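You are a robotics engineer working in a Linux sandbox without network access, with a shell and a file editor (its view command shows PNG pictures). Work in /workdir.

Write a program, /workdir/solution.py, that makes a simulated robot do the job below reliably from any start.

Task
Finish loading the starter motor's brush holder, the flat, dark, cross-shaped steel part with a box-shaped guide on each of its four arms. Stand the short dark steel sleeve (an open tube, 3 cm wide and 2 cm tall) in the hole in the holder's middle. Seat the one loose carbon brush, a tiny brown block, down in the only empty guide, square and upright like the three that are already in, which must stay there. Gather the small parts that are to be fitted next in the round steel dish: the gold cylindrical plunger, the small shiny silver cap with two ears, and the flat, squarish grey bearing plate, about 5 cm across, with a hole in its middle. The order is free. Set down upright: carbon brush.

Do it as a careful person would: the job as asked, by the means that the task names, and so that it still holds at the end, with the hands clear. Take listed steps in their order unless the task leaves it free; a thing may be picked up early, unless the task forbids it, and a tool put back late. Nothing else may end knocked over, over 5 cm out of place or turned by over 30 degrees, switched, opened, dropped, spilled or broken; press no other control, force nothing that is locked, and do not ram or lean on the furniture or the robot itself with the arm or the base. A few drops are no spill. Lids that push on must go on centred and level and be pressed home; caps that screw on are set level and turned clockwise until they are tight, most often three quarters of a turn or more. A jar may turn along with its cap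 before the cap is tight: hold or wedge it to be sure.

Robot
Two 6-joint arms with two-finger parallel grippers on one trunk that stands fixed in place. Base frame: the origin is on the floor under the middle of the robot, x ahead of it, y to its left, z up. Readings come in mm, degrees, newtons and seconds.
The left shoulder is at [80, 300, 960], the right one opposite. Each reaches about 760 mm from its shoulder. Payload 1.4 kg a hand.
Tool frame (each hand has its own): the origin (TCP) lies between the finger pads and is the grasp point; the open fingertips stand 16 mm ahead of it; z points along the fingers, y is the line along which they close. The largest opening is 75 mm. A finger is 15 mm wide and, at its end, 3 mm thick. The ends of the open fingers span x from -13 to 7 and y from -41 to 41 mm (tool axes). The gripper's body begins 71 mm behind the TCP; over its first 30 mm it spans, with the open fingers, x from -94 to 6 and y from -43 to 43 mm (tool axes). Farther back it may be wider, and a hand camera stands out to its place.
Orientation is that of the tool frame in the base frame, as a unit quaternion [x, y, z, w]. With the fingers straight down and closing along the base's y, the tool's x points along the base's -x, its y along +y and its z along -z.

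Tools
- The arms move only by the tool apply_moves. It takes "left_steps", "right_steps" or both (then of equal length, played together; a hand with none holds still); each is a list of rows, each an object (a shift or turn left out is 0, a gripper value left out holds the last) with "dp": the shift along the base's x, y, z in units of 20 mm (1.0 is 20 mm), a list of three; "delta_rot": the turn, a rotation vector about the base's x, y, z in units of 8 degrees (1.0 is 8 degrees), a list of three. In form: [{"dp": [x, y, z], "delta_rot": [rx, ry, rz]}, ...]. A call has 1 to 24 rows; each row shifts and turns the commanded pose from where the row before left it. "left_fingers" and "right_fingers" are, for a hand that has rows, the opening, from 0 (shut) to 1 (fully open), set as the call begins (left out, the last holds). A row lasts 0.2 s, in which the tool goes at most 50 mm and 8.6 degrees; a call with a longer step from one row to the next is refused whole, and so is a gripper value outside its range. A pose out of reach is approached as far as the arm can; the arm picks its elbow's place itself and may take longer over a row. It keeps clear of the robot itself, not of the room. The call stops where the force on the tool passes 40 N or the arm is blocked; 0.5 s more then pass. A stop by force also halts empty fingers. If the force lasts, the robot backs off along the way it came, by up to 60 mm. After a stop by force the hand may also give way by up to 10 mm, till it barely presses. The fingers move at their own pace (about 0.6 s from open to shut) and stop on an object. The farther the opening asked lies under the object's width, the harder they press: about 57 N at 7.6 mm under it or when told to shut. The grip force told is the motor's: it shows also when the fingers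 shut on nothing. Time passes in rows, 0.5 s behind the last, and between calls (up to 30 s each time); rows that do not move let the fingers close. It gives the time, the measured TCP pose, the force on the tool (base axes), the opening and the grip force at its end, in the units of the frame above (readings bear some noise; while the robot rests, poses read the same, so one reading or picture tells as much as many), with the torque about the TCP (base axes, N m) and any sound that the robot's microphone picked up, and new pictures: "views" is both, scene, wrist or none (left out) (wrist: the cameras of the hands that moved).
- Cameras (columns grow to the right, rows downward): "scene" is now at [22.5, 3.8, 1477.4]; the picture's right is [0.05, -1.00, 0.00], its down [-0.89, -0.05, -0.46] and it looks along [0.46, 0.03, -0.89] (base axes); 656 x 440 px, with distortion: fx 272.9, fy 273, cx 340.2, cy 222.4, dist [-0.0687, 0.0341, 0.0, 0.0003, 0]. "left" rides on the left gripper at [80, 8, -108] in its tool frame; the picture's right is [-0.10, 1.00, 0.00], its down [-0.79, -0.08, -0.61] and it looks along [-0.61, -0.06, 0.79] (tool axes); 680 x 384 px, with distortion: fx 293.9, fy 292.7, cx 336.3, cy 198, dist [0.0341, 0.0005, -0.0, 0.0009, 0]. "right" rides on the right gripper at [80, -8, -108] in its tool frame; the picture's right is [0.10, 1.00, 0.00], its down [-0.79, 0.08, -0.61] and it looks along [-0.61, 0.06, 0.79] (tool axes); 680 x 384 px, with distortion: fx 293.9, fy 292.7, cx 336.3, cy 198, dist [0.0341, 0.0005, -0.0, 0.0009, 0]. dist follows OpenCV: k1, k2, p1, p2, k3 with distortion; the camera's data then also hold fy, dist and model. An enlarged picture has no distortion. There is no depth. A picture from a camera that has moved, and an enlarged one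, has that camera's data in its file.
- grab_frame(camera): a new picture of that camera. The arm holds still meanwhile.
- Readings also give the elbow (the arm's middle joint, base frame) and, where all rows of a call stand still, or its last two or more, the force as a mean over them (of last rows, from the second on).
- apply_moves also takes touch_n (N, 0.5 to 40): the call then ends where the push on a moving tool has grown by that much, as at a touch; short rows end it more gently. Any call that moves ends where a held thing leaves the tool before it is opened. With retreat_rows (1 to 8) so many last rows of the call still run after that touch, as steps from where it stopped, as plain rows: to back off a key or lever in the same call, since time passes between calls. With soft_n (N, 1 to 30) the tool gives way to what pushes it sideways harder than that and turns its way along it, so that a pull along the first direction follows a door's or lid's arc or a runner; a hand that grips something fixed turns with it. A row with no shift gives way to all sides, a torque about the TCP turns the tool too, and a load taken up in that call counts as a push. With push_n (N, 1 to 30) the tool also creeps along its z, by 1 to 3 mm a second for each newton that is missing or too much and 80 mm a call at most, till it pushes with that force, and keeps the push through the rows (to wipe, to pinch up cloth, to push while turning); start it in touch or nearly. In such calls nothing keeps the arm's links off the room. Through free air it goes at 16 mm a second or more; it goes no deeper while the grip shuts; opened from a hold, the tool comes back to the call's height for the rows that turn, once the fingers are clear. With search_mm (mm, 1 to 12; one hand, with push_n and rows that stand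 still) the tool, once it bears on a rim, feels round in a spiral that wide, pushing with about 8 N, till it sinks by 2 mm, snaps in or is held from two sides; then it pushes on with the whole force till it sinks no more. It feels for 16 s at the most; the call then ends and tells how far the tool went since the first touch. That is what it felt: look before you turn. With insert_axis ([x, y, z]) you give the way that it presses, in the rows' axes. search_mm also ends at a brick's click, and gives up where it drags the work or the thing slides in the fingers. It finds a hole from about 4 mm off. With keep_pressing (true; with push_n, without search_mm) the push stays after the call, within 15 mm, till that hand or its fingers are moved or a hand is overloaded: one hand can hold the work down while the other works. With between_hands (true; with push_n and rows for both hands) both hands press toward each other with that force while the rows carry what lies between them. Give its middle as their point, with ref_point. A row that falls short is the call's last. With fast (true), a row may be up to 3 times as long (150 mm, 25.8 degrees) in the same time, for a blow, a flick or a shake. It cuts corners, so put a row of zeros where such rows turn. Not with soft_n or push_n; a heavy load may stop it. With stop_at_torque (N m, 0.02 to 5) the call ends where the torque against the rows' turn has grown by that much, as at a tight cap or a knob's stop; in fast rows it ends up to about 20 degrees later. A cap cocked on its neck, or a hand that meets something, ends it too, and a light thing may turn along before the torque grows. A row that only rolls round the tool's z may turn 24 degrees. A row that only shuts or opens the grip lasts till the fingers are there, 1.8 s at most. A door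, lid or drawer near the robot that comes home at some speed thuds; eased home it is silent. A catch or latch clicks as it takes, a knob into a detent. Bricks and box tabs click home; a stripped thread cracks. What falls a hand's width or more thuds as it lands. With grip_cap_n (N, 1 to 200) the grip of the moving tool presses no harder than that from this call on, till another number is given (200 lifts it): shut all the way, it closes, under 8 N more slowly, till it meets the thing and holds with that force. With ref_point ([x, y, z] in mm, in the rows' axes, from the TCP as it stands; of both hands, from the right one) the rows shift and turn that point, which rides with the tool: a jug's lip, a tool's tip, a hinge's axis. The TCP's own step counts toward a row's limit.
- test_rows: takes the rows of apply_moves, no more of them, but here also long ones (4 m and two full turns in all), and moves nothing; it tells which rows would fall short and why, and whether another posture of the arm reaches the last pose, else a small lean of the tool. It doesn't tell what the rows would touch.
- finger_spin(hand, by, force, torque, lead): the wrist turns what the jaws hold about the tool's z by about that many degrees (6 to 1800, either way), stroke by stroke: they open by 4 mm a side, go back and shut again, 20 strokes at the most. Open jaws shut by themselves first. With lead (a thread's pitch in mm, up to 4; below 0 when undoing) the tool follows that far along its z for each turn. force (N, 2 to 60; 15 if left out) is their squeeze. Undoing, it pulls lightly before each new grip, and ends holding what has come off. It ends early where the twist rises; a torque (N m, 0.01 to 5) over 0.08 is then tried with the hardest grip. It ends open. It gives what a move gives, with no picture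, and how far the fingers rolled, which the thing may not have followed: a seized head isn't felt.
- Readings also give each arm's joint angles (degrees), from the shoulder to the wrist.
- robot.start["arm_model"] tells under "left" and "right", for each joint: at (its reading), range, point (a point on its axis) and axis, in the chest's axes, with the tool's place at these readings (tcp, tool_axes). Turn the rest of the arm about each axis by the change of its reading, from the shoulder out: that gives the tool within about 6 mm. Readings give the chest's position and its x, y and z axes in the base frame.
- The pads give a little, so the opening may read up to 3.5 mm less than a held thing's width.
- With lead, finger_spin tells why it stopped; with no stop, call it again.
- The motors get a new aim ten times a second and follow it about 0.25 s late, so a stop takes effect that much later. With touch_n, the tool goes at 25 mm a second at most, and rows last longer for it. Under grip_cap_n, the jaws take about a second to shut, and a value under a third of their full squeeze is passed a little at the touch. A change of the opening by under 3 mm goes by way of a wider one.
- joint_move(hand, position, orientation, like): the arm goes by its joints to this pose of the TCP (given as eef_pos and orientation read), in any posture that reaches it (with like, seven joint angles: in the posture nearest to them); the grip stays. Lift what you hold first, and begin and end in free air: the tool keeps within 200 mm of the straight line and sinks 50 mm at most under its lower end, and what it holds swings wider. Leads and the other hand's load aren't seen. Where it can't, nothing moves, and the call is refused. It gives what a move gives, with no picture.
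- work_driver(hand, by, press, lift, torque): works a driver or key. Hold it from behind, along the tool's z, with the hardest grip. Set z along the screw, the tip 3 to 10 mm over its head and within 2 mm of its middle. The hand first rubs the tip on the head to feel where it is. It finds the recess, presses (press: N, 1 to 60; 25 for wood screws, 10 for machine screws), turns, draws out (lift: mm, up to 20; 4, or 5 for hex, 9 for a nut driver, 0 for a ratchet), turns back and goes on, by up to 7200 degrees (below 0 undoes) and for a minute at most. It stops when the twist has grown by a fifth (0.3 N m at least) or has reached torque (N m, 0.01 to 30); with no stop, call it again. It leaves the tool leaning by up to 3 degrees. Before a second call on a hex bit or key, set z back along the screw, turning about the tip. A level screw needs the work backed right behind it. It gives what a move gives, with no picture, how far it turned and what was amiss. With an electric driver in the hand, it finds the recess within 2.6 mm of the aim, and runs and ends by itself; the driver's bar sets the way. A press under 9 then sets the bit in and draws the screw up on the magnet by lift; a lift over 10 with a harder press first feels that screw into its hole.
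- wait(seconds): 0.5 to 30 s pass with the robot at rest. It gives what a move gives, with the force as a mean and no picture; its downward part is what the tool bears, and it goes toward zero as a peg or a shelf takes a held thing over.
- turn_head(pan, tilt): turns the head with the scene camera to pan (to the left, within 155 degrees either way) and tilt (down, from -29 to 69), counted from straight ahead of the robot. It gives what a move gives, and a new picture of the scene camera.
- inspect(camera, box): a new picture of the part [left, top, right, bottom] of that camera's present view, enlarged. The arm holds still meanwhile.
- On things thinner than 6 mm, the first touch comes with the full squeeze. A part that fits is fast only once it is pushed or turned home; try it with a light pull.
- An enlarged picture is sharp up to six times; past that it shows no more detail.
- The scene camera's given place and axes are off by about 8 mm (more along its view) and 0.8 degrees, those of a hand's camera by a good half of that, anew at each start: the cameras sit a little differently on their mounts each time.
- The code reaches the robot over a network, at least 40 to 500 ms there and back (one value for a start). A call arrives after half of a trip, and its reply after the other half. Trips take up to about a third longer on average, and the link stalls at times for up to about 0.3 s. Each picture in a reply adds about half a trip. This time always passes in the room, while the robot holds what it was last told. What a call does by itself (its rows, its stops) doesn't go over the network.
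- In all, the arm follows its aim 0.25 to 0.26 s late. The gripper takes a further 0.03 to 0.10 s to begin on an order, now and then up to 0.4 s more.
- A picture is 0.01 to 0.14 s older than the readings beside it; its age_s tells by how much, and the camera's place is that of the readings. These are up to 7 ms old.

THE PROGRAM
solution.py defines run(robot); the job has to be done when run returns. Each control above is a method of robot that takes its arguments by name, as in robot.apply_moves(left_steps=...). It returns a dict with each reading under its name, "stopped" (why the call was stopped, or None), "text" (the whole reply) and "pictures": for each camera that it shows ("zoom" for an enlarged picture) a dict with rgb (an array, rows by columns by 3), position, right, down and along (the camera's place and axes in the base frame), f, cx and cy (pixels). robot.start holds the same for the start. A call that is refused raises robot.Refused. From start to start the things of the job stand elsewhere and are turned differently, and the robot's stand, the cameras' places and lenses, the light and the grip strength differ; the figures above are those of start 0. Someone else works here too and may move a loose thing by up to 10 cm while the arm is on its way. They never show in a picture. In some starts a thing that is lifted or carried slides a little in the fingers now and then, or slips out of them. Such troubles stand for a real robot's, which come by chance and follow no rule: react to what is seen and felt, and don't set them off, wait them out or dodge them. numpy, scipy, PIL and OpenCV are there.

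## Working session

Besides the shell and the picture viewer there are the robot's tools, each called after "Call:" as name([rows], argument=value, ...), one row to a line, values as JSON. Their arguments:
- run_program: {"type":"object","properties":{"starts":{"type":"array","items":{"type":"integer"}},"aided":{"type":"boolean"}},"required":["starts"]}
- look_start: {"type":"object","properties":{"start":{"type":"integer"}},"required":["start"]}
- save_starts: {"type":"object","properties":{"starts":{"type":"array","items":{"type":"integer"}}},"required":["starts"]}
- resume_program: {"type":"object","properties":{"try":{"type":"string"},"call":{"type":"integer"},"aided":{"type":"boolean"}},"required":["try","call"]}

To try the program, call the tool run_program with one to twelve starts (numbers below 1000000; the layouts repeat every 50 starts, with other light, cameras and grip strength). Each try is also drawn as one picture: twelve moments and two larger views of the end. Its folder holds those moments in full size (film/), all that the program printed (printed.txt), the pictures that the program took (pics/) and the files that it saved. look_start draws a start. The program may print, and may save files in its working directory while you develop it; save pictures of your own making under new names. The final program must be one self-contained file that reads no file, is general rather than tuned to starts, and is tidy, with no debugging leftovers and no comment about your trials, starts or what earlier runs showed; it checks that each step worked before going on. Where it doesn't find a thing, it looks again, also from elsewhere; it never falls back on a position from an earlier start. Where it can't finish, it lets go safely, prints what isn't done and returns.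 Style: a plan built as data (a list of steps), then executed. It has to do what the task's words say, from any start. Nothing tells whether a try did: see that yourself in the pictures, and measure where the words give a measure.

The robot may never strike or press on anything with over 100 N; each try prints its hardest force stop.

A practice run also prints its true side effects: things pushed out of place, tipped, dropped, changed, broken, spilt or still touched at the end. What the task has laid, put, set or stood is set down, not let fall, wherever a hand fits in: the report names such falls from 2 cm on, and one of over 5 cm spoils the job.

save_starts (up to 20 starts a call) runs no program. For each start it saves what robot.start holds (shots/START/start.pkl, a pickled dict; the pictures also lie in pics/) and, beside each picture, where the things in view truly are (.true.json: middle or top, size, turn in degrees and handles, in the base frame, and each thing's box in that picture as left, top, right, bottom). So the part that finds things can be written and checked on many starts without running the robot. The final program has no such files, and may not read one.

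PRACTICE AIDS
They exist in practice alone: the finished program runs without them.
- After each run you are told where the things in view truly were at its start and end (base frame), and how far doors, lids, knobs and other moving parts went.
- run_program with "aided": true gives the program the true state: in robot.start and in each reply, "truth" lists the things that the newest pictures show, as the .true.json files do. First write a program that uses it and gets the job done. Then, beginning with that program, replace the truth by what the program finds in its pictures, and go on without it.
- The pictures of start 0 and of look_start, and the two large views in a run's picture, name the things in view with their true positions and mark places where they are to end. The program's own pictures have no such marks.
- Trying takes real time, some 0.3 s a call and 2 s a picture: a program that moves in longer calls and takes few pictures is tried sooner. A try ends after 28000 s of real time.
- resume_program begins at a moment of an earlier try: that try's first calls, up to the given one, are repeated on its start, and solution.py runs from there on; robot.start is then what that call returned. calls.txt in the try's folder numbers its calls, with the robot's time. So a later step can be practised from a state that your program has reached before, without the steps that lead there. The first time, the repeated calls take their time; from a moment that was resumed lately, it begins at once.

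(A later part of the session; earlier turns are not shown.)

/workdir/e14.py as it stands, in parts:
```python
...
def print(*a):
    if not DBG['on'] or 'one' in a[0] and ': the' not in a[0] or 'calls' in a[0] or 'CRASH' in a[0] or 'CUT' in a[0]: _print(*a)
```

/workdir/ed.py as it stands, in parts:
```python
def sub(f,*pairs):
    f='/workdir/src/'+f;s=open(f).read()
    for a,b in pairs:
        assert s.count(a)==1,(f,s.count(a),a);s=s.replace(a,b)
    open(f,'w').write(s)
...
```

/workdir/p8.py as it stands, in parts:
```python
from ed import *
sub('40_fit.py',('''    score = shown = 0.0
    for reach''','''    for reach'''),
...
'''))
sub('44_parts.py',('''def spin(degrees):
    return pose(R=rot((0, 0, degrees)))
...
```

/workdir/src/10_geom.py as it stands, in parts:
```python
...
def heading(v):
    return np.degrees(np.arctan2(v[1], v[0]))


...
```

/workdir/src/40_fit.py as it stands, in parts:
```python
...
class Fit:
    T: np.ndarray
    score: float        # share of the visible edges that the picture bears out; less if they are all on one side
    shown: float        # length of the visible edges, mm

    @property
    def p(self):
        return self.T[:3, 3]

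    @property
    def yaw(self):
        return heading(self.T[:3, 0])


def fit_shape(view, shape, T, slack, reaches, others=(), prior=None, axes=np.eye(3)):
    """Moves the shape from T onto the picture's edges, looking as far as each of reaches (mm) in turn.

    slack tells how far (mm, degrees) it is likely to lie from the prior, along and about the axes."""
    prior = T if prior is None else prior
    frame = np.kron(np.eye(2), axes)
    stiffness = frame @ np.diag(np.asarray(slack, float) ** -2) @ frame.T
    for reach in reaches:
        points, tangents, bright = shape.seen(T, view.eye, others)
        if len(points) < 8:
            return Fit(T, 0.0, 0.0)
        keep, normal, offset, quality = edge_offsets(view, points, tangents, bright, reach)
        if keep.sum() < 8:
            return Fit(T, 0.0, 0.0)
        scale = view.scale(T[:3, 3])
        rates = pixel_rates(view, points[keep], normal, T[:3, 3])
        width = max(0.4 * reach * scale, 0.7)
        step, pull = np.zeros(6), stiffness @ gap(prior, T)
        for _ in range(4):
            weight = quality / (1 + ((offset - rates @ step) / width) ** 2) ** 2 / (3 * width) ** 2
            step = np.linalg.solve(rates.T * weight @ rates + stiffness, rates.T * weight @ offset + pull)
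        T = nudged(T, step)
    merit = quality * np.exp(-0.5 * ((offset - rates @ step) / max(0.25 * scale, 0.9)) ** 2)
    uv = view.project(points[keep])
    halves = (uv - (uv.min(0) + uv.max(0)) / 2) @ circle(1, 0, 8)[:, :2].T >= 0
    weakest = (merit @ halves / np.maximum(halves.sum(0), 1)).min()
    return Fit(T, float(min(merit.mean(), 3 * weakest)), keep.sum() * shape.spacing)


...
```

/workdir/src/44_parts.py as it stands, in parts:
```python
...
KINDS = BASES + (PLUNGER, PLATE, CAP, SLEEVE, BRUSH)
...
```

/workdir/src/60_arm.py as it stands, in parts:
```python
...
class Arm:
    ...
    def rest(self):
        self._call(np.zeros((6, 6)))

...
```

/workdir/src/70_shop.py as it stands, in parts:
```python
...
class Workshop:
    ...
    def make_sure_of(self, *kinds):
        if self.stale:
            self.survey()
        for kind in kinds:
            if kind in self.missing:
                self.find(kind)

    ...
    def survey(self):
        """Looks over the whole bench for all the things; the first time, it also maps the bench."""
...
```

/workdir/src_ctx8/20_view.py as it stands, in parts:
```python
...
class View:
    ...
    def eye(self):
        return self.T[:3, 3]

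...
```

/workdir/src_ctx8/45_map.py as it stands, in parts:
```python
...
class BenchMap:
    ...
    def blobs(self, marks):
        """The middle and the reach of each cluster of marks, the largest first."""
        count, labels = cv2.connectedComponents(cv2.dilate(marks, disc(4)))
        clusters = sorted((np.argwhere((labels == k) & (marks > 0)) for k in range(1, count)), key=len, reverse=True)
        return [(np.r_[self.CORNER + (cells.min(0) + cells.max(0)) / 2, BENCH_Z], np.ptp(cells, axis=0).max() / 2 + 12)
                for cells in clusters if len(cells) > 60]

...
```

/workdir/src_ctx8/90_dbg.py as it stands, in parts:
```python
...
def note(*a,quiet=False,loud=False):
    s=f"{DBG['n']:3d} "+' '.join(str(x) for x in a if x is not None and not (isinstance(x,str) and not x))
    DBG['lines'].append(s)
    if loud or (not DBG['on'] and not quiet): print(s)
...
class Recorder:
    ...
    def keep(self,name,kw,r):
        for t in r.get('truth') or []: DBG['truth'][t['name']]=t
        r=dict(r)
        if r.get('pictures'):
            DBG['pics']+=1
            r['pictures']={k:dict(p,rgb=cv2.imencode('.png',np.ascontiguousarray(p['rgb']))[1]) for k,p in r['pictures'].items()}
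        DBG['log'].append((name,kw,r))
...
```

```bash
cd /workdir && cat src/70_shop.py src/75_route.py
```

```text
# ---------------------------------------------------------------- what is known of the bench

LIKELY, CERTAIN = 0.5, 0.66     # shares of a thing's usual score that bear it out where it is expected, and anywhere


class Workshop:
    """The arms, the head, and where the things stand."""
    TILES = [(x, y) for x, row in ((390, (-375, -125, 125, 375)), (590, (-400, -133, 133, 400))) for y in row]
    SEEN, SURE = 0.25, 0.32     # scores in the head's pictures that bear out a thing, and one that isn't expected there

    def __init__(self, robot):
        self.robot = robot
        self.arms = [Arm(robot, side) for side in ("left", "right")]
        self.head, self.head_pose, self.head_error = Camera(robot, "scene"), None, np.eye(4)
        self.map, self.clear_to = None, 0.0
        self.places = {}        # the pose of each thing when it was last seen
        self.inside = {}        # the base that a thing lies in
        self.missing = {}       # for each thing that may be anywhere, the spot to look at first
        self.upset = set()      # the things that may have fallen over
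        self.strays = []        # where the head saw something on the clear bench that it couldn't name
        self.stale = True       # whether the whole bench has to be looked over anew

    def known(self, without=None):
        return {kind: T for kind, T in self.places.items() if kind is not without and kind not in self.missing}

    def terrain(self, margin, without=None):
        return Terrain(self.known(without), self.clear_to or 1000, margin)

    def base_at(self, kind, point):
        """The base that a thing of that kind lies in or on, if its middle is over the point."""
        bases = [base for base in BASES if base in self.known() and KINDS.index(base) < KINDS.index(kind)]
        return next((base for base in bases if apart(point, self.places[base][:3, 3]) < 0.85 * base.radius), None)

    def floor_at(self, kind, point):
        """The point, at the height at which the thing would rest there."""
        rises = {None: 0, DISH: DISH_FLOOR_Z, HOLDER: {BRUSH: GUIDE_FLOOR_Z, SLEEVE: 0}.get(kind, RIM_Z)}
        return np.array([*point[:2], BENCH_Z + rises[self.base_at(kind, point)]])

    def put(self, kind, T):
        """Notes where the thing is; what lies in it has moved with it."""
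        for other, base in self.inside.items():
            if base is kind:
                self.places[other] = T @ inv(self.places[kind]) @ self.places[other]
        self.places[kind], self.inside[kind] = T, self.base_at(kind, kind.middle(T))
        self.missing.pop(kind, None)
        self.clear_to = max(self.clear_to, apply(T, kind.bulk)[:, 0].max() + 25)

    def lose(self, kind):
        self.missing[kind], self.inside[kind] = kind.middle(self.places[kind]), None
        self.upset.add(kind)

    def move_empty(self, arm, goal):
        """Takes an empty hand to the goal or above it, high enough to pass the dish wherever that may be."""
        terrain = self.terrain(20)
        terrain.raise_to(DISH.height)
        arm.travel(goal, terrain, hand_points(arm.width), 14 if self.places else 80)

    def park(self, but=None):
        """Takes the arms out of the way, and out of the head's view of the bench."""
        for arm in self.arms:
            if arm is not but and np.linalg.norm(gap(arm.pose, arm.home)) > 40:
                self.move_empty(arm, arm.home)

    def make_sure_of(self, *kinds):
        if self.stale:
            self.survey()
        for kind in kinds:
            if kind in self.missing:
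                self.find(kind)

    # ---- with the head

    def head_view(self, centre, span=280):
        view = self.head.zoom(self.head_pose @ self.head_error, [*centre[:2], BENCH_Z], span)
        view.T = view.told @ self.head_error
        return view

    def survey(self):
        """Looks over the whole bench for all the things; the first time, it also maps the bench."""
        self.park()
        first = self.map is None
        if first:
            self.head_pose = View(self.robot.turn_head(pan=0, tilt=55)["pictures"]["scene"]).told
        views = [self.head_view(centre) for centre in self.TILES]
        if first:
            self.level_head(views)
            for view in views:
                view.T = view.told @ self.head_error
            self.map = BenchMap(views)
        marks = self.map.marks(views) & ~self.map.stains
        for kind in KINDS:
            if self.spot(kind, views, marks):
                shadow = self.map.shadow(apply(self.places[kind], kind.bulk), views[0].eye)
                marks[shadow > 0] = 0
                self.map.clear = np.uint8(binary_fill_holes(self.map.clear | shadow))
        if first and not self.missing:
            self.map.stains = cv2.dilate(marks, disc(2))
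        self.strays = [centre for centre, _ in self.map.blobs(marks & self.map.clear)]
        note("strays", *self.strays)  #dbg
        self.stale = False

    def windows(self, views, blobs):
        """Each blob with the tile that shows it best."""
        return [(min(zip(views, self.TILES), key=lambda tile: apart(centre, tile[1]))[0], centre, reach) for centre, reach in blobs]

    def level_head(self, views):
        """Corrects the head camera's height and tilt by the holder, which is flat and of known size."""
        rough = BenchMap(views)
        fit, _ = recognise(HOLDER, self.windows(views, rough.blobs(rough.marks(views) & rough.fringed)),
                           HOLDER.rests(HOLDER.lies), count=2)
        if fit.score > self.SEEN:
            view = self.head_view(fit.p, 200)
            fit = fit_shape(view, HOLDER.shape, fit.T, (20, 20, 15, 1, 1, 5), (1.5, 1, 1, 1, 0.7, 0.7, 0.7, 0.7))
            righting = pose(view.eye, rot(np.degrees(np.cross(fit.T[:3, 2], UP)))) @ pose(-view.eye)
            righting[2, 3] += BENCH_Z - apply(righting, fit.p)[2]
            self.head_error = inv(view.told) @ righting @ view.T
            note("head", fit.score, gap(view.told @ self.head_error, view.told))  #dbg

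    def vacant(self, kind, T, base):
        """Whether the thing can lie at T, in that base or on the bare bench, without being one of the larger things."""
        middle = kind.middle(T)
        taken = [(other, at) for other, at in self.known(without=base).items() if KINDS.index(other) < KINDS.index(kind)]
        if kind is BRUSH:
            taken += [(BRUSH, self.places[HOLDER] @ spin(a) @ GUIDE) for a in (90, 180, 270)]
        return self.base_at(kind, middle) is base and not any(other.covers(at, middle) for other, at in taken)

    def facing(self, kind):
        return heading(kind.footing(self.places[kind])[:3, 0]) if kind in self.places else 0.0

    def spot(self, kind, views, marks):
        """Looks for the thing among the marks on the bench, and tells whether it is there.

        What stands close to the bench's edge or its clutter counts only for a thing that hasn't been seen yet."""
        for area in (self.map.clear, self.map.fringed)[:1 if kind in self.places else 2]:
            blobs = self.map.blobs(marks & area)
            if kind is DISH:
                blobs = [(np.array([x, y, BENCH_Z]), 140) for x, y in self.TILES]
            fit, view = recognise(kind, self.windows(views, blobs), kind.rests(kind.lies[:1], self.facing(kind)),
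                                  count=6 if kind is BRUSH else 2, allowed=lambda T: self.vacant(kind, T, None))
            note("spot", kind.name, round(fit.score, 2), fit.p, round(fit.yaw), lie_no(kind, fit.T), versus(self, kind, fit.T))  #dbg
            if fit.score > self.SEEN:
                break
        if self.inside.get(kind) is None and fit.score > self.SEEN:
            self.put(kind, self.oriented(kind, view, fit.T))
            return True
        if self.inside.get(kind) is None or fit.score > self.SURE:
            self.places.setdefault(kind, fit.T if fit.score else on_bench(*self.TILES[1]))
            self.lose(kind)
        return False

    def oriented(self, kind, view, T):
        """The pose with the holder's x toward its empty guide, or a dish's x away from the nearer arm."""
        if kind is HOLDER and self.inside.get(BRUSH) is not HOLDER:
            return min((T @ spin(a) for a in (0, 90, 180, 270)),
                       key=lambda T: max(BRUSH.tint(view, T @ GUIDE @ spin(a)) for a in (0, 90, 180, 270)))
        if kind is DISH and DISH not in self.inside.values():
            return on_bench(*T[:2, 3], heading(min((T[:3, 3] - arm.chain.points[0] for arm in self.arms), key=np.linalg.norm)))
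        return T

    # ---- with a hand's camera

    def ready(self, arm):
        """Clears the bench for this arm. The first time, it finds the camera's place on the hand and the arm's errors."""
        self.park(but=arm)
        if not arm.mount_score:
            x, side = np.clip(self.places[HOLDER][0, 3] - 90, 370, 490), np.sign(arm.home[1, 3])
            for y, closing in ((330, 90), (170, 90 + 40 * side)):
                self.move_empty(arm, pose((x, y * side, BENCH_Z + 85), tool_turn(closing, 0)))
                if arm.mount_score < 0.55:
                    arm.find_fingertips()
                self.take_bearings(arm)

    def take_bearings(self, arm):
        """Learns where the hand truly is from the bench's pattern."""
        view = arm.frame()
        mask = np.zeros(view.size[::-1], np.uint8)
        mask[6:-6, 8:-8] = 1
        hand = hand_points(arm.width)
        covered = [apply(arm.pose, hand[hand[:, 0] < 20])]
        covered += [apply(T, kind.bulk * (1.1, 1.1, 1)) for kind, T in self.places.items()]
        for points in covered:
            points = points[apply(inv(view.T), points)[:, 2] > 10]
            if len(points) > 2:
                cv2.fillConvexPoly(mask, cv2.convexHull(np.clip(view.project(points), -5e3, 5e3).astype(np.int32)), 0)
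        T = arm.pose
        for more_doubt in (0, Chain.FIRST_DOUBT):
            found = self.map.locate(view, mask, T[:3, 3], arm.chain.covariance(arm.q, more_doubt))
            if found is not None:
                arm.chain.doubt = arm.chain.doubt + more_doubt
                arm.chain.learn(arm.q, nudged(T, found[0]), found[1])
                break
        note("  bearings", arm.side[0], *((gap(arm.pose, T), np.round(self.map.stats)) if found else ("FAILED",)), "LOOSE" if found and np.ndim(more_doubt) else "")  #dbg

    def hiding(self, arm, kind):
        """What may hide the thing from that hand's camera."""
        return [arm.fingers()] + [(other.shape, T) for other, T in self.known(without=kind).items()
                                  if apart(T[:3, 3], arm.pose[:3, 3]) < other.radius + 120]

    def close_look(self, arm, kind, T, reach, slack=(1.0, 0.3), cant=0.0):
        """Fits the thing in a close-up, within reach mm of T; with a cant, also leaning by so much under its top."""
        view, footing, others = arm.close_up(kind.middle(T), 1.7 * (kind.radius + reach)), kind.footing(T), self.hiding(arm, kind)
        lies = kind.lies if kind in self.upset else kind.lies[:1]
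        rests = [shifted(T, -footing[:3, 3]), *kind.rests(lies, heading(footing[:3, 0]))]
        fit, _ = recognise(kind, [(view, footing[:3, 3], reach)], rests, slack, others, 4 * len(lies))
        if cant and fit.score:
            starts = [turned(fit.T, apply(fit.T, kind.height * UP), by) for by in (0 * UP, *circle(cant, 0, 8))]
            fit = best_fit(view, kind.shape, starts, (2, 2, 1.5, 4, 4, 8), (0.9, 0.7, 0.5, 0.4), others)
        note("  sight", kind.name, round(fit.score, 2), round(fit.shown), gap(fit.T, T), lie_no(kind, fit.T), versus(self, kind, fit.T))  #dbg
        show(view, kind.name, (kind.shape, fit.T if fit.score else T, others))  #dbg
        return fit

    def sight(self, arm, kind, reach, slack=(1.0, 0.3), cant=0.0, least=LIKELY):
        """Finds just where the thing is, within reach mm of where it should be."""
        fit = self.close_look(arm, kind, self.places[kind], reach, slack, cant)
        if fit.score < least * kind.clarity:
            self.lose(kind)
            raise Setback(f"the {kind.name} is not where it should be")
        self.put(kind, fit.T)

    def look_down_on(self, spot):
        """Brings the camera of a hand as straight above the spot as may be. Gives that arm, or None."""
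        terrain, hand, best = self.terrain(20), hand_points(75), (np.inf, None, None)
        for arm, closing, lean, distance in product(self.arms, range(0, 360, 30), (-20, -5, 5, 15, 25, 35), (215, 320)):
            R = tool_turn(closing, lean)
            ray = rot((0, 16, 0)) @ arm.mount[:3, 2]        # passes over the fingertips
            T = pose(spot - R @ (arm.mount[:3, 3] + distance * ray), R)
            cost = arm.chain.strain(T) + lean / 12 + distance / 200
            if cost < best[0] and terrain.clearance(apply(T, hand)) > 14:
                best = cost, arm, T
        _, arm, T = best
        if arm is not None:
            self.ready(arm)
            arm.set_fingers(75)
            self.move_empty(arm, T)
            self.take_bearings(arm)
        return arm

    def find(self, kind):
        """Searches with the hands' cameras: where the head saw something, and where the head can't see well."""
        last, dish = kind.middle(self.places[kind]), self.places[DISH][:3, 3]
        strays = sorted(self.strays, key=lambda p: apart(p, last))[:4]
        spots = [*(p for p in strays if apart(p, last) < 150), self.missing[kind], dish, self.places[HOLDER][:3, 3],
                 dish + 90 * unit(dish * (1, 1, 0)), *strays]
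        searched = []
        for spot in (self.floor_at(kind, p) for p in spots):
            if any(apart(spot, p) < 20 and spot[2] == p[2] for p in searched):
                continue
            searched.append(spot)
            arm = self.look_down_on(spot)
            if arm is None:
                continue
            view, base = arm.close_up(spot, 110 + 2 * kind.radius), self.base_at(kind, spot)
            windows = [(view, spot + (dx, dy, 0), 28) for dx, dy in product((-26, 26), repeat=2)]
            best, slack = Fit(np.eye(4), 0.0, 0.0), None
            for cant in (0, 24)[:1 if kind in BASES else 2]:
                doubt = (2 + cant / 12, 1 + cant / 3)
                fit, _ = recognise(kind, windows, kind.rests(kind.lies, self.facing(kind), cant), doubt, self.hiding(arm, kind),
                                   3 * len(kind.lies), lambda T: self.vacant(kind, T, base))
                note(" search", kind.name, spot, cant, round(fit.score, 2), fit.p, lie_no(kind, fit.T), versus(self, kind, fit.T))  #dbg
                show(view, f"search {cant} " + kind.name, (kind.shape, fit.T))  #dbg
                if fit.score > best.score + 0.1:
                    best, slack = fit, doubt
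            if best.score > 0.8 * LIKELY * kind.clarity:
                fit = self.close_look(arm, kind, best.T, 6, slack)
                if fit.score > CERTAIN * kind.clarity:
                    self.put(kind, self.oriented(kind, view, fit.T))
                    return
        raise DeadEnd(f"the {kind.name} is not to be found")

# ---------------------------------------------------------------- choosing how to hold a thing and where to put it

PICK_SPARE, RELEASE_SPARE = 14.0, 7.0       # mm by which the fingers stand open round a thing
LEANS = (-35, -30, -20, -10, 0, 10, 20, 30, 37, 42, 46, 49)


@dataclass
class Grasp:
    arm: Arm
    tool: np.ndarray        # the tool's pose in the thing's frame
    width: float
    cost: float


@dataclass
class Seat:
    """A pose for a thing, in the frame of its base (None for the bench)."""
    base: Kind
    offset: np.ndarray
    cost: float = 0.0

    def place(self, places):
        return self.offset if self.base is None else places[self.base] @ self.offset


def over_rim(tool, holder):
    """The tool's pose, raised till the fingertips stay above the holder's guides."""
    return shifted(tool, max(holder[2, 3] + RIM_Z - apply(tool, TIP_CORNERS)[:, 2].min(), 0) * UP)


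class Router:
    """Finds the grasp and the seat that suit the arms best."""

    def __init__(self, shop, kind):
        self.shop, self.kind, self.T = shop, kind, shop.places[kind]
        self.terrain, self.lie = shop.terrain(4, without=kind), kind.lie(self.T)
        self.hand = cache(hand_points)

    def grasps(self, lie, stride=1):
        to_thing = inv(self.kind.resting(lie))
        return [Grasp(arm, to_thing @ pinching(point, closing, lean), width, ((lean - self.kind.lean) / 45) ** 2)
                for arm in self.shop.arms for point, closing, width in lie.pinches[::stride] for lean in LEANS]

    def strain(self, grasp, tool, spare):
        strain = grasp.arm.chain.strain(tool)
        if strain < np.inf and self.terrain.clearance(apply(tool, self.hand(grasp.width + spare))) < -2.5:
            return np.inf
        return strain

    def picking(self, grasp, T):
        tool = T @ grasp.tool
        cost = self.strain(grasp, tool, PICK_SPARE)
        if cost < np.inf:
            sight_line = np.linspace(self.kind.middle(T), apply(tool, grasp.arm.mount[:3, 3]) + 40 * UP, 12)[2:]
            cost += 1.5 * (self.terrain.clearance(sight_line) < 0)
        return cost

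    def placing(self, grasp, seat):
        T = seat.place(self.shop.places)
        tool, cost = T @ grasp.tool, seat.cost
        if seat.base is HOLDER:
            tool = over_rim(tool, self.shop.places[HOLDER])
            along, across = tool[:3, 1] @ self.shop.places[HOLDER][:3, :2]
            # Fingers hold the brush across its guide, where the fit is tight, and the sleeve between the guides.
            cost += 2 * abs(along) if self.kind is BRUSH else 1.5 * (along ** 2 - across ** 2) ** 2
            cost += max(-tool[2, 0], 0)     # a hand that leans away from its camera sees the holder badly
        return cost + self.strain(grasp, tool, RELEASE_SPARE)

    def best_pair(self, priced, seats, turning=0.6):
        """The least cost, and its grasp and seat, from (cost, grasp) pairs; turning is the cost of a half turn."""
        fees = [turning * (np.linalg.norm(gap(seat.place(self.shop.places), self.T)[3:]) / 180) ** 2 for seat in seats]
        pairs = [(price + fee, grasp, seat) for price, grasp in priced for fee, seat in zip(fees, seats)]
        best = np.inf, None, None
        for price, grasp, seat in sorted(pairs, key=lambda pair: pair[0] + pair[2].cost):
            if price + seat.cost >= best[0] - 0.1:
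                break
            cost = price + self.placing(grasp, seat)
            if cost < best[0]:
                best = cost, grasp, seat
        return best

    def route(self, seats, tried):
        """A grasp and one of the seats; or a seat on the bench, if it is better to take the thing anew from there.

        Grasps like the tried ones count as worse."""
        picks = []
        for grasp in self.grasps(self.lie):
            detour = np.linalg.norm(gap(self.T @ grasp.tool, grasp.arm.pose)[3:]) / 100
            alike = [other.arm is grasp.arm and np.linalg.norm(gap(other.tool, grasp.tool)[3:]) < 16 for other in tried]
            picks.append((grasp.cost + self.picking(grasp, self.T) + 0.3 * min(detour, 1) + 0.4 * sum(alike), grasp))
        picks = sorted((pick for pick in picks if pick[0] < np.inf), key=lambda pick: pick[0])
        if not picks:
            raise DeadEnd(f"no hand gets at the {self.kind.name}")
        if self.lie.tip and any(seat.base is HOLDER for seat in seats):
            best = self.righting(picks)
        else:
            best = self.best_pair(picks, seats)
            if best[0] > 2.0:
                best = min(best, self.relay(picks, seats), key=lambda route: route[0])
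        if best[0] == np.inf:
            raise DeadEnd(f"no hand gets the {self.kind.name} to its place")
        note("route", self.kind.name, round(best[0], 2), best[1].arm.side, "lean", round(np.degrees(np.arcsin(-(self.T @ best[1].tool)[2, 0]))), "closing", round(heading((self.T @ best[1].tool)[:3, 1])), best[2].base and best[2].base.name, best[2].offset[:3, 3], round(heading(best[2].offset[:3, 0])))  #dbg
        return best[1:]

    def relay(self, picks, seats):
        """The best way to a seat on the bench, with the cost of the way on from there."""
        seconds = self.grasps(self.lie, 6 if len(self.lie.pinches) > 4 else 1)
        seconds = sorted(((self.best_pair([(grasp.cost, grasp)], seats, 0)[0], grasp) for grasp in seconds), key=lambda s: s[0])
        firsts = [(price - grasp.cost, grasp) for price, grasp in picks[:4] + picks[4::max(len(picks) // 6, 1)]]
        best = np.inf, None, None
        for seat in self.bench_seats(self.kind.resting(self.lie)):
            onward = 1.2 + min(price + self.picking(grasp, seat.offset) for price, grasp in seconds[:5])
            if onward + seat.cost < best[0]:
                cost, grasp, _ = self.best_pair(firsts, [seat])
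                if onward + cost < best[0]:
                    best = onward + cost, grasp, seat
        return best

    def righting(self, picks):
        """The best way to a seat on the bench from which a thing that has fallen over tips upright."""
        rests = {tilt: self.kind.grounded(rot((0, tilt - self.lie.tip, 0)) @ self.lie.turn) for tilt in (10, 25)}
        return self.best_pair(picks, [replace(seat, cost=seat.cost + tilt / 30)
                                      for tilt, rest in rests.items() for seat in self.bench_seats(rest)[:240]])

    def bench_seats(self, rest):
        """Free places among the things for this one to rest so, the nearest first."""
        here, terrain = self.T[:2, 3], self.shop.terrain(self.kind.radius + 22, without=self.kind)
        for base in set(BASES) & set(self.shop.missing):
            terrain.allow_for(base, self.shop.places[base], 120)
        free = [p for p in product(range(320, 620, 35), range(-400, 401, 35))
                if terrain.clearance(np.array([(*p, BENCH_Z)])) >= 0
                and self.shop.map.is_clear(apply(on_bench(*p), circle(self.kind.radius + 30, 0))).all()]
        return [Seat(None, on_bench(*p, yaw) @ rest, apart(p, here) / 600)
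                for p in sorted(free, key=lambda p: apart(p, here)) for yaw in range(0, 360, 30)]
```

```bash
cd /workdir && cat src/80_skill.py src/85_plan.py src/90_dbg.py; cat e14.py
```

```text
# ---------------------------------------------------------------- picking up and setting down

GENTLE_N = 20.0
SQUEEZE = 9.0       # mm by which the fingers are told to shut beyond the thing
ROOM = {BRUSH: (3.0, 1.3), SLEEVE: (1.4, 1.4)}      # mm to either side in the holder, along its x and y


class Carry:
    """One hand taking one thing from where it is to a seat."""

    def __init__(self, shop, kind):
        self.shop, self.kind = shop, kind
        self.grasp = self.arm = self.seat = None
        self.hold = None        # the thing's pose in the tool frame, while it is held
        self.gripped = None     # the same, as the fingers took it or as it has since slid

    def reach_for(self, seats, tried):
        """Brings a hand above the thing, and settles grasp and seat by what its camera sees there."""
        shop, kind = self.shop, self.kind
        for _ in range(4):
            self.grasp, self.seat = Router(shop, kind).route(seats(shop, kind), tried)
            self.arm = arm = self.grasp.arm
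            shop.ready(arm)
            arm.set_fingers(self.grasp.width + PICK_SPARE)
            planned = shop.places[kind]
            shop.move_empty(arm, shifted(planned @ self.grasp.tool, 50 * UP))
            shop.take_bearings(arm)
            shop.sight(arm, kind, 14)
            router = Router(shop, kind)
            cost = router.picking(self.grasp, router.T) + router.placing(self.grasp, self.seat)
            if cost < np.inf and np.linalg.norm(gap(router.T, planned)[3:]) < 15:
                return
        raise Setback(f"the {kind.name} looks different each time")

    def take(self):
        """Comes down round the thing, grips it and lifts it."""
        shop, kind, arm, grasp = self.shop, self.kind, self.arm, self.grasp
        hover = kind.height + 6
        arm.land(shifted(shop.places[kind] @ grasp.tool, (hover + 4) * UP))
        shop.take_bearings(arm)
        before = shop.places[kind]
        shop.sight(arm, kind, 6)
        if np.linalg.norm(gap(shop.places[kind], before)[3:]) > 15:
            shop.places[kind] = shifted(before, kind.middle(shop.places[kind]) - kind.middle(before))
        goal = shop.places[kind] @ grasp.tool
        on_floor = apply(goal, TIP_CORNERS)[:, 2].min() < kind.footing(shop.places[kind])[2, 3] + 1
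        if not arm.settle_on(goal, hover, 3.5 * on_floor, (2.5, kind.leeway), 14):
            raise Setback(f"the fingers don't get down round the {kind.name}")
        arm.set_fingers(grasp.width + 1.5, GENTLE_N)
        for force in sorted({GENTLE_N, kind.grip}):
            arm.set_fingers(grasp.width - SQUEEZE, force)
        note("  width", arm.width, grasp.width)  #dbg
        if not -4 < arm.width - grasp.width < 2:
            raise Setback(f"the {kind.name} is not properly between the fingers")
        # The pads have centred the thing and turned it flat against them.
        planned = inv(grasp.tool)
        self.hold = self.gripped = nudged(planned, gap(inv(arm.pose) @ shop.places[kind], planned) * (1, 0, 1, 0, 1, 0))
        shop.inside[kind] = None
        arm.rise(20)
        self.look_at_load()

    def gripping(self):
        return self.hold is not None and self.arm.width > self.grasp.width - 5

    def look_at_load(self):
        """Finds how the thing now sits in the fingers: it may slide and swing along the pads."""
        kind, arm = self.kind, self.arm
        if not self.gripping():
            raise Setback(f"the {kind.name} has slipped out")
        view = arm.close_up(kind.middle(arm.pose @ self.gripped), 2 * kind.radius + 14)
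        T, others = arm.pose @ self.gripped, [arm.fingers()]
        closing, along = arm.pose[:3, 1], unit(np.cross(arm.pose[:3, 1], UP))
        axes = np.array([along, np.cross(UP, along), UP]).T

        def best_of(shifts, drops, swings, slack):
            starts = [shifted(turned(T, apply(arm.pose, TIP_CORNERS).mean(0), swing * closing), shift * along - drop * UP)
                      for shift, drop, swing in product(shifts, drops, swings)]
            return best_fit(view, kind.shape, starts, slack, kind.grain * np.array([2, 1.4, 1, 0.7, 0.5]), others, T, axes)

        fit = best_of((0, -1.5, 1.5, -3, 3), (0,), (0,), (3, 0.2, 0.7, 0.3, 1.5, 0.3))
        if fit.score < 0.8 * kind.clarity or kind is SLEEVE:
            slid = best_of((0, -2.5, 2.5, -5, 5), (0, 3), (0, -8, 8, -16, 16, -25, 25), (6, 0.2, 3, 0.3, 20, 0.3))
            note("  slid?", round(fit.score, 2), round(slid.score, 2), gap(inv(arm.pose) @ slid.T, self.hold))  #dbg
            if slid.score > fit.score + (0.04 if kind is SLEEVE else 0.1):
                fit, self.gripped = slid, inv(arm.pose) @ slid.T
        note("  load", kind.name, round(fit.score, 2), round(fit.shown), gap(inv(arm.pose) @ fit.T, self.gripped), arm.width, versus(self.shop, kind, fit.T))  #dbg
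        show(view, "held " + kind.name, (kind.shape, fit.T, others))  #dbg
        seen = fit.score > LIKELY * kind.clarity
        if seen:
            self.hold = inv(arm.pose) @ fit.T
        self.shop.places[kind] = arm.pose @ self.hold
        swing = np.linalg.norm(gap(self.hold, inv(self.grasp.tool))[3:])
        if self.seat.base is HOLDER and (swing > 12 or not seen):
            raise Setback(f"the {kind.name} sits askew in the fingers")

    def goal(self, lift=None):
        """The tool's pose with the thing on its seat, or lift mm above the top of its base."""
        T, base = self.seat.place(self.shop.places), self.seat.base
        if lift is not None:
            top = BENCH_Z if base is None else self.shop.places[base][2, 3] + base.height
            T = shifted(T, (top + lift - self.kind.footing(T)[2, 3]) * UP)
        return T @ inv(self.hold)

    def bring(self):
        """Carries the thing above its seat, high enough to pass the seat's base even if that has been moved."""
        shop, kind, arm, base = self.shop, self.kind, self.arm, self.seat.base
        terrain = shop.terrain(14, without=kind)
        for roaming in set(BASES) & {base, *shop.missing}:
            terrain.allow_for(roaming, shop.places[roaming], 110)
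        arm.travel(self.goal(14), terrain, np.vstack([hand_points(arm.width), apply(self.hold, kind.bulk)]), 12)
        if base is not None:
            self.look_at_seat(14)

    def look_at_seat(self, reach):
        self.look_at_load()
        self.shop.take_bearings(self.arm)
        self.shop.places[self.kind] = self.arm.pose @ self.hold
        self.shop.sight(self.arm, self.seat.base, reach)

    def set_down(self):
        if self.seat.base is HOLDER:
            return self.insert()
        goal = self.goal()
        if not self.arm.settle_on(goal, 18, 2.5, (5, 3.5), 3) and gap(self.arm.pose, goal)[2] > 14:
            raise Setback(f"the {self.kind.name} doesn't get down to its place")

    def off_seat(self):
        """How far the thing is beside its seat in the holder, as a share of the room it has there, and how far above."""
        miss = gap(inv(self.shop.places[HOLDER]) @ self.arm.pose @ self.hold, self.seat.offset)
        note("   off seat", miss)  #dbg
        return np.hypot(*(miss[:2] / ROOM[self.kind])), miss[2]

    def insert(self):
        """Lines the thing up over the holder and lowers it in; where it catches, lifts it and lines it up anew."""
        shop, kind, arm = self.shop, self.kind, self.arm
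        rim, stood = RIM_Z - self.seat.offset[2, 3], shop.places[HOLDER][:3, 3]
        lead = unit((arm.chain.points[0] - stood) * (1, 1, 0))      # against the last stretch's drift, which is outward
        arm.land(self.goal(6))
        for _ in range(20):
            if apart(shop.places[HOLDER][:3, 3], stood) > 9:
                break
            arm.land(self.goal(6), 0.5)
            self.look_at_seat(4)
            if self.off_seat()[0] > 1.1:
                continue
            arm.land(self.goal(-6), 0)
            aside, above = self.off_seat()
            if aside > 1.2 or above > rim - 1.8:
                continue
            goal = over_rim(self.goal(), shop.places[HOLDER])
            arm.press_down(shifted(goal, lead - 2 * UP))
            lead = lead - 0.5 * gap(arm.pose, goal)[:3] * (1, 1, 0)
            self.look_at_seat(4)
            aside, above = self.off_seat()
            # The guide holds a brush as soon as it is under the rim; the sleeve has still to pass the floor plate.
            if aside < 1.3 and above < (rim - 2.5 if kind is BRUSH else 5 if aside < 0.7 else 1.7):
                return
        raise Setback(f"the {kind.name} doesn't go in")

    def let_go(self):
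        """Opens the fingers and draws the hand up."""
        shop, kind, arm = self.shop, self.kind, self.arm
        arm.set_fingers(self.grasp.width + RELEASE_SPARE, GENTLE_N)
        T, self.hold = arm.pose @ self.hold, None
        shop.put(kind, kind.settled(T, shop.floor_at(kind, kind.middle(T))[2]))
        arm.rise(50)

    def look_at_result(self):
        self.shop.take_bearings(self.arm)
        if self.seat.base is HOLDER:
            self.shop.sight(self.arm, HOLDER, 4)
            self.shop.sight(self.arm, self.kind, 5, (1.5, 1), 6 * (self.kind is SLEEVE), CERTAIN)
        else:
            self.shop.sight(self.arm, self.kind, 14, (2.5, 1))

    def give_up(self):
        """Leaves the hand empty and raised; what it still holds is set down on the bench."""
        for _ in range(3 if self.arm else 0):
            with suppress(Setback):
                self.arm.rest()
                if self.gripping():
                    self.put_aside()
                else:
                    self.withdraw()
                return
        if self.gripping():
            with suppress(Setback):
                self.arm.press_down(shifted(self.arm.pose, (BENCH_Z - (self.arm.pose @ self.hold)[2, 3]) * UP))
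            with suppress(Setback):
                self.withdraw()

    def put_aside(self):
        shop, kind, arm = self.shop, self.kind, self.arm
        arm.rise(max(BENCH_Z + 27 - (arm.pose @ self.hold)[2, 3], 0))
        shop.places[kind] = arm.pose @ self.hold
        router = Router(shop, kind)
        seats = router.bench_seats(kind.resting(router.lie))
        for self.hold in (self.hold, inv(self.grasp.tool)):
            _, _, self.seat = router.best_pair([(0, replace(self.grasp, tool=inv(self.hold)))], seats)
            if self.seat is not None:
                break
        else:
            raise DeadEnd(f"there is no room for the {kind.name} on the bench")
        self.bring()
        self.set_down()
        self.let_go()

    def withdraw(self):
        if self.hold is not None:
            self.shop.places[self.kind], self.hold = self.arm.pose @ self.hold, None
            self.shop.lose(self.kind)
        self.arm.set_fingers(self.grasp.width + PICK_SPARE, GENTLE_N)
        self.arm.rise(max(BENCH_Z + 70 - self.arm.pose[2, 3], 0))

# ---------------------------------------------------------------- the job

def guide_seats(shop, kind):
    return [Seat(HOLDER, GUIDE @ spin(a)) for a in (0, 180)]


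def bore_seats(shop, kind):
    return [Seat(HOLDER, spin(a)) for a in ALL_ROUND]


def dish_seats(slot):
    """Free places on the dish's floor, as near to the slot as may be."""
    def seats(shop, kind):
        terrain, rest, found = shop.terrain(3, without=kind), kind.resting(kind.lie(shop.places[kind])), []
        spots = sorted((p for p in product(range(-32, 33, 4), repeat=2) if np.hypot(*p) < 34), key=lambda p: apart(p, slot))
        body = np.vstack([apply(rest, kind.bulk * (share, share, 1)) for share in (0.3, 0.6, 1.0)]) * (1, 1, 0)
        for yaw in range(0, 360, 20):
            for spot in spots:
                footing = pose((*spot, DISH_FLOOR_Z)) @ spin(yaw)
                if terrain.clearance(apply(shop.places[DISH] @ footing, body)) > -3:
                    found.append(Seat(DISH, footing @ rest, apart(spot, slot) / 20))
                    break
        return found
    return seats


def in_dish(T):
    return np.hypot(*T[:2, 3]) < 50


def in_guide(T):
    along, across, rise = np.abs(gap(T, GUIDE)[:3])
    return along < 4 and across < 2.5 and rise < 3 and angle_between(T[:3, 2], UP) < 8 and abs(wrap(heading(T[:3, 0]), 90)) < 12


def in_bore(T):
    return np.hypot(*T[:2, 3]) < 2.1 and T[2, 3] < 2.2 and angle_between(T[:3, 2], UP) < 3.5


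@dataclass(eq=False)
class Step:
    words: str
    kind: Kind
    base: Kind
    seats: callable         # gives the poses in the base that the thing may be set down in
    test: callable          # tells from its pose in the base's frame whether it is in its place

    def done(self, shop):
        if shop.inside.get(self.kind) is not self.base or self.base in shop.missing:
            return False
        note("  test", self.kind.name, gap(inv(shop.places[self.base]) @ shop.places[self.kind], np.eye(4)))  #dbg
        return self.test(inv(shop.places[self.base]) @ shop.places[self.kind])


PLAN = (
    Step("lay the bearing plate in the dish", PLATE, DISH, dish_seats((-22, -17)), in_dish),
    Step("lay the cap in the dish", CAP, DISH, dish_seats((30, -14)), in_dish),
    Step("lay the plunger in the dish", PLUNGER, DISH, dish_seats((0, 31)), in_dish),
    Step("seat the carbon brush in the empty guide", BRUSH, HOLDER, guide_seats, in_guide),
    Step("stand the sleeve in the holder's middle", SLEEVE, HOLDER, bore_seats, in_bore),
)
ROUNDS, ATTEMPTS = 3, 7


def carry_out(shop, step):
    """Works at the step till it is seen to be done, or no way is left."""
    tried = []
    for _ in range(ATTEMPTS):
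        carry = Carry(shop, step.kind)
        try:
            shop.make_sure_of(step.base, step.kind)
            if step.done(shop):
                return
            checkpoint(shop)  #dbg
            carry.reach_for(step.seats, tried)
            carry.take()
            carry.bring()
            carry.set_down()
            carry.let_go()
            carry.look_at_result()
        except Setback as trouble:
            print(f"{step.words}: {trouble}")
            note("SETBACK", step.words, trouble)  #dbg
            tried += [carry.grasp] if carry.grasp else []
            carry.give_up()
            shop.stale = True
            if isinstance(trouble, DeadEnd):
                return


def run(robot):
    robot = Recorder(robot)  #dbg
    shop = Workshop(robot)
    for _ in range(ROUNDS):
        for step in PLAN:
            carry_out(shop, step)
        with suppress(Setback):
            shop.survey()
            shop.make_sure_of(*KINDS)
        undone = [step.words for step in PLAN if not step.done(shop)]
        if not undone:
            break
    with suppress(Setback):
        shop.park()
    print("Not done: " + "; ".join(undone) if undone else "All steps are done.")

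import pickle, os, traceback
np.set_printoptions(precision=2,suppress=True,linewidth=250,floatmode='fixed',sign=' ')
DBG=dict(cap=650,n=0,truth={},log=[],lines=[],t0=time.time(),pics=0,on=False)
TRUE_NAME=dict(zip(KINDS,['brush holder','steel parts dish','solenoid plunger','bearing plate','shaft cap','keeper sleeve','worn carbon brush']))
def note(*a,quiet=False,loud=False):
    s=f"{DBG['n']:3d} "+' '.join(str(x) for x in a if x is not None and not (isinstance(x,str) and not x))
    DBG['lines'].append(s)
    if loud or (not DBG['on'] and not quiet): print(s)
def show(view,tag,*items):
    if not DBG['on']: return
    DBG['views'].append((DBG['n'],tag,view.T,items[0][1],[o[1] for o in items[0][2]] if len(items[0])>2 else []))
    im=cv2.resize(cv2.convertScaleAbs(view.rgb[...,::-1],alpha=1.3),None,fx=1.5,fy=1.5,interpolation=cv2.INTER_CUBIC)
    for it,col in zip(items,[(0,255,0),(0,255,255),(255,255,0),(255,0,255)]*3):
        P=it[0].seen(it[1],view.eye,it[2] if len(it)>2 else ())[0]
        for u,v in (view.project(P)+.5)*1.5-.5 if len(P) else ():
            if abs(u)<1e4 and abs(v)<1e4: cv2.circle(im,(int(u*16),int(v*16)),14,col,-1,cv2.LINE_AA,4)
    cv2.putText(im,f"{DBG['n']} {tag}",(5,25),0,.9,(255,255,0),2)
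    cv2.imwrite(f"o{DBG['n']:03d}_{tag.replace(' ','_')}.jpg",im)
def lie_no(kind,T):
    k=kind.lies.index(kind.lie(T));return f"LIE{k}" if k else ""
def versus(shop,kind,T):
    t=DBG['truth'].get(TRUE_NAME[kind])
    if not t or 'centre' not in t: return ''
    return f"| true-est {np.r_[np.array(t['centre'][:2])-T[:2,3],t['foot_top_z'][0]-T[2,3],wrap(t.get('yaw',0)-heading(T[:3,0]))]}"
class Recorder:
    def __init__(self,robot):
        self.r=robot;self.start=robot.start;self.Refused=robot.Refused;self.keep('start',{},robot.start)
    def keep(self,name,kw,r):
        for t in r.get('truth') or []: DBG['truth'][t['name']]=t
        r=dict(r)
        if r.get('pictures'):
            DBG['pics']+=1
            r['pictures']={k:dict(p,rgb=cv2.imencode('.png',np.ascontiguousarray(p['rgb']))[1]) for k,p in r['pictures'].items()}
        DBG['log'].append((name,kw,r))
    def __getattr__(self,name):
        def call(**kw):
            if DBG['n']>=DBG['cap']: raise KeyboardInterrupt
            r=getattr(self.r,name)(**kw);DBG['n']+=1;self.keep(name,kw,r);return r
        return call
_run=run
def run(robot):
    DBG.update(on=True,views=[],n=0,log=[],lines=[],truth={},t0=time.time(),pics=0)
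    try: _run(robot)
    except KeyboardInterrupt: note('CUT OFF',loud=True)
    except Exception: note('CRASH',traceback.format_exc()[-900:],loud=True)
    finally:
        note('calls',DBG['n'],'pics',DBG['pics'],'wall',round(time.time()-DBG['t0']),'cpu',round(time.process_time()),loud=True)
        open('notes.txt','w').write('\n'.join(DBG['lines'])+'\n');pickle.dump(DBG['log'],open('log.pkl','wb'));pickle.dump(DBG['views'],open('views.pkl','wb'))
def checkpoint(shop):
    if not DBG['on']: return
    arms=[dict(error=a.chain.error,doubt=a.chain.doubt,last=a.chain.last_fixed,q=a.q,aim=a.aim,mount=a.mount,width=a.width,calibrated=a.mount_score) for a in shop.arms]
    pickle.dump(dict(arms=arms,places={k.name:T for k,T in shop.places.items()},map=(shop.map.image,shop.map.cover),head=(shop.head_pose,shop.head_error,shop.clear_to),clear=shop.map.clear,inside={k.name:b and b.name for k,b in shop.inside.items()}),open(f"cp{DBG['n']}.pkl",'wb'))
def restore(robot,run,n):
    d=f'/workdir/runs/{run}';c=pickle.load(open(f'{d}/cp{n}.pkl','rb'));S=pickle.load(open(d+'/log.pkl','rb'))[0][2]
    for p in S['pictures'].values():p['rgb']=cv2.imdecode(p['rgb'],1)
    robot=Recorder(robot);robot.start=S;robot.keep('start',{},S);DBG['log']=DBG['log'][-1:];shop=Workshop(robot);DBG['n']=n
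    for a,s in zip(shop.arms,c['arms']):
        a.chain.error,a.chain.doubt,a.chain.last_fixed,a.q,a.aim,a.mount,a.width,a.mount_score=s.values()
    shop.places={k:c['places'][k.name] for k in KINDS if k.name in c['places']}
    shop.map=BenchMap.__new__(BenchMap);shop.map.image,shop.map.cover=c['map'];shop.head_pose,shop.head_error,shop.clear_to=c['head']
    N={k.name:k for k in KINDS};shop.inside={N[k]:N.get(b) for k,b in c.get('inside',{}).items()};shop.stale=False;shop.map.clear=c['clear']
    return shop
# recovery tests: each part is let slip once in its carry; in TIP runs brush and sleeve are laid on their sides
import random
_bring=Carry.bring;DONE=set();DBG['cap']=800
def bring(c):
    S=c.shop.robot.start;rnd=random.Random(int(abs(S['left_eef_pos'][0]*977+S['right_eef_pos'][1]*131))+len(DONE));arm=c.arm
    tip=int(abs(S['left_eef_pos'][0]*10))%2
    if c.kind in DONE or (tip and c.kind not in (BRUSH,SLEEVE)): return _bring(c)
    DONE.add(c.kind)
    if tip:
        T=arm.pose@c.hold;lean=np.degrees(np.arcsin(-arm.pose[2,0]))
        opts=[turned(arm.pose,T[:3,3],s*a*arm.pose[:3,1]) for a in (85,75,65) for s in (1,-1)]
        opts=[o for o in opts if arm.chain.room(arm.chain.solve(o))>2 and abs(o[2,0])<.85 and o[2,2]<0]
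        if opts:
            arm.rise(40);arm.go(arm.paced([arm.q,arm.angles(shifted(opts[0],40*UP)),arm.angles(shifted(opts[0],3*UP))],15))
        arm.set_fingers(c.grasp.width+3,20)
    else:
        call=arm._call;cut=rnd.uniform(.1,1)
        def slip(steps,**o):
            k=max(1,int(len(steps)*cut))
            if len(steps)<8: return call(steps,**o)
            call(steps[:k]);call(list(steps[k:k+2])+[np.zeros(6)]*4,**{arm.side+'_fingers':(c.grasp.width+1.0)/75});arm.aim=arm.q
            raise Setback('slip')
        arm._call=slip
        try:_bring(c)
        except Setback: pass
        del arm._call
    arm.rest();arm.set_fingers(c.grasp.width-SQUEEZE);t=DBG['truth'][TRUE_NAME[c.kind]]
    note('SABOTAGE',c.kind.name,t['centre'],'tilt',t.get('tilt'))
    raise Setback('*')
Carry.bring=bring
_print=print
def print(*a):
    if not DBG['on'] or 'one' in a[0] and ': the' not in a[0] or 'calls' in a[0] or 'CRASH' in a[0] or 'CUT' in a[0]: _print(*a)
```

```bash
cd /workdir && cat ed.py && ls runs/025_start75 | grep -v '^o[0-9]' | head -30 && ls runs | tail -20 && nproc && df -h /workdir | tail -1
```

```text
def sub(f,*pairs):
    f='/workdir/src/'+f;s=open(f).read()
    for a,b in pairs:
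        assert s.count(a)==1,(f,s.count(a),a);s=s.replace(a,b)
    open(f,'w').write(s)
def between(f,a,b,new):
    f='/workdir/src/'+f;s=open(f).read();i=s.index(a);j=s.index(b,i+1) if b else len(s)
    open(f,'w').write(s[:i]+new+s[j:])
calls.txt
cp11.pkl
cp111.pkl
cp135.pkl
cp165.pkl
cp188.pkl
cp219.pkl
cp258.pkl
cp303.pkl
cp312.pkl
cp320.pkl
cp48.pkl
cp71.pkl
film
film.png
log.pkl
notes.txt
pics
printed.txt
solution.py
views.pkl
023_start64
023_start66
023_start77
024_start52
024_start53
024_start55
024_start56
024_start58
024_start59
024_start60
024_start62
024_start68
024_start69
025_start70
025_start71
025_start72
025_start73
025_start74
025_start75
025_start76
2
/dev/vda        252G   11G   71G  14% /
```

```bash
cd /workdir && cp -r src src_ctx9 && cat > p9.py <<'EOF'
from ed import *
sub('40_fit.py',
 ('''    shown: float        # length of the visible edges, mm
''',''),
 ('''
    @property
    def yaw(self):
        return heading(self.T[:3, 0])
''',''),
 ('''        if len(points) < 8:
            return Fit(T, 0.0, 0.0)''','''        if len(points) < 8:
            return Fit(T, 0.0)'''),
 ('''        if keep.sum() < 8:
            return Fit(T, 0.0, 0.0)''','''        if keep.sum() < 8:
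            return Fit(T, 0.0)'''),
 ('min(merit.mean(), 3 * weakest)), keep.sum() * shape.spacing)','min(merit.mean(), 2.3 * weakest)))'))
sub('44_parts.py',('Fit(np.eye(4), 0.0, 0.0), None','Fit(np.eye(4), 0.0), None'))
sub('70_shop.py',('Fit(np.eye(4), 0.0, 0.0), None','Fit(np.eye(4), 0.0), None'),
 ('round(fit.yaw)','round(heading(fit.T[:3, 0]))'),('round(fit.shown), ',''),
 ('in self.map.blobs(marks & self.map.clear)]','in self.map.blobs(marks & self.map.clear) if abs(centre[1]) < 550]'))
sub('80_skill.py',('round(fit.shown), ',''))
sub('85_plan.py',
 ('''        except Setback as trouble:
            print(f"{step.words}: {trouble}")
            note("SETBACK", step.words, trouble)  #dbg
''','''        except Exception as trouble:        # foreseen or not, it must not leave a thing in the hand
            print(f"{step.words}: {trouble}")
            note("SETBACK", step.words, trouble)  #dbg
            if not isinstance(trouble, Setback): note("CRASH", traceback.format_exc()[-900:], loud=True)  #dbg
'''),
 ('''        with suppress(Setback):
            shop.survey()
            shop.make_sure_of(*KINDS)
''','''        try:
            shop.survey()
            shop.make_sure_of(*KINDS)
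        except Exception as trouble:
            print(f"last look: {trouble}")
            if not isinstance(trouble, Setback): note("CRASH", traceback.format_exc()[-900:], loud=True)  #dbg
'''))
sub('80_skill.py',
 ('''            with suppress(Setback):
                self.arm.rest()
''','''            with suppress(Exception):
                self.arm.rest()
'''))
EOF
python p9.py && python build.py e14.py
```

```text
1998 lines
```

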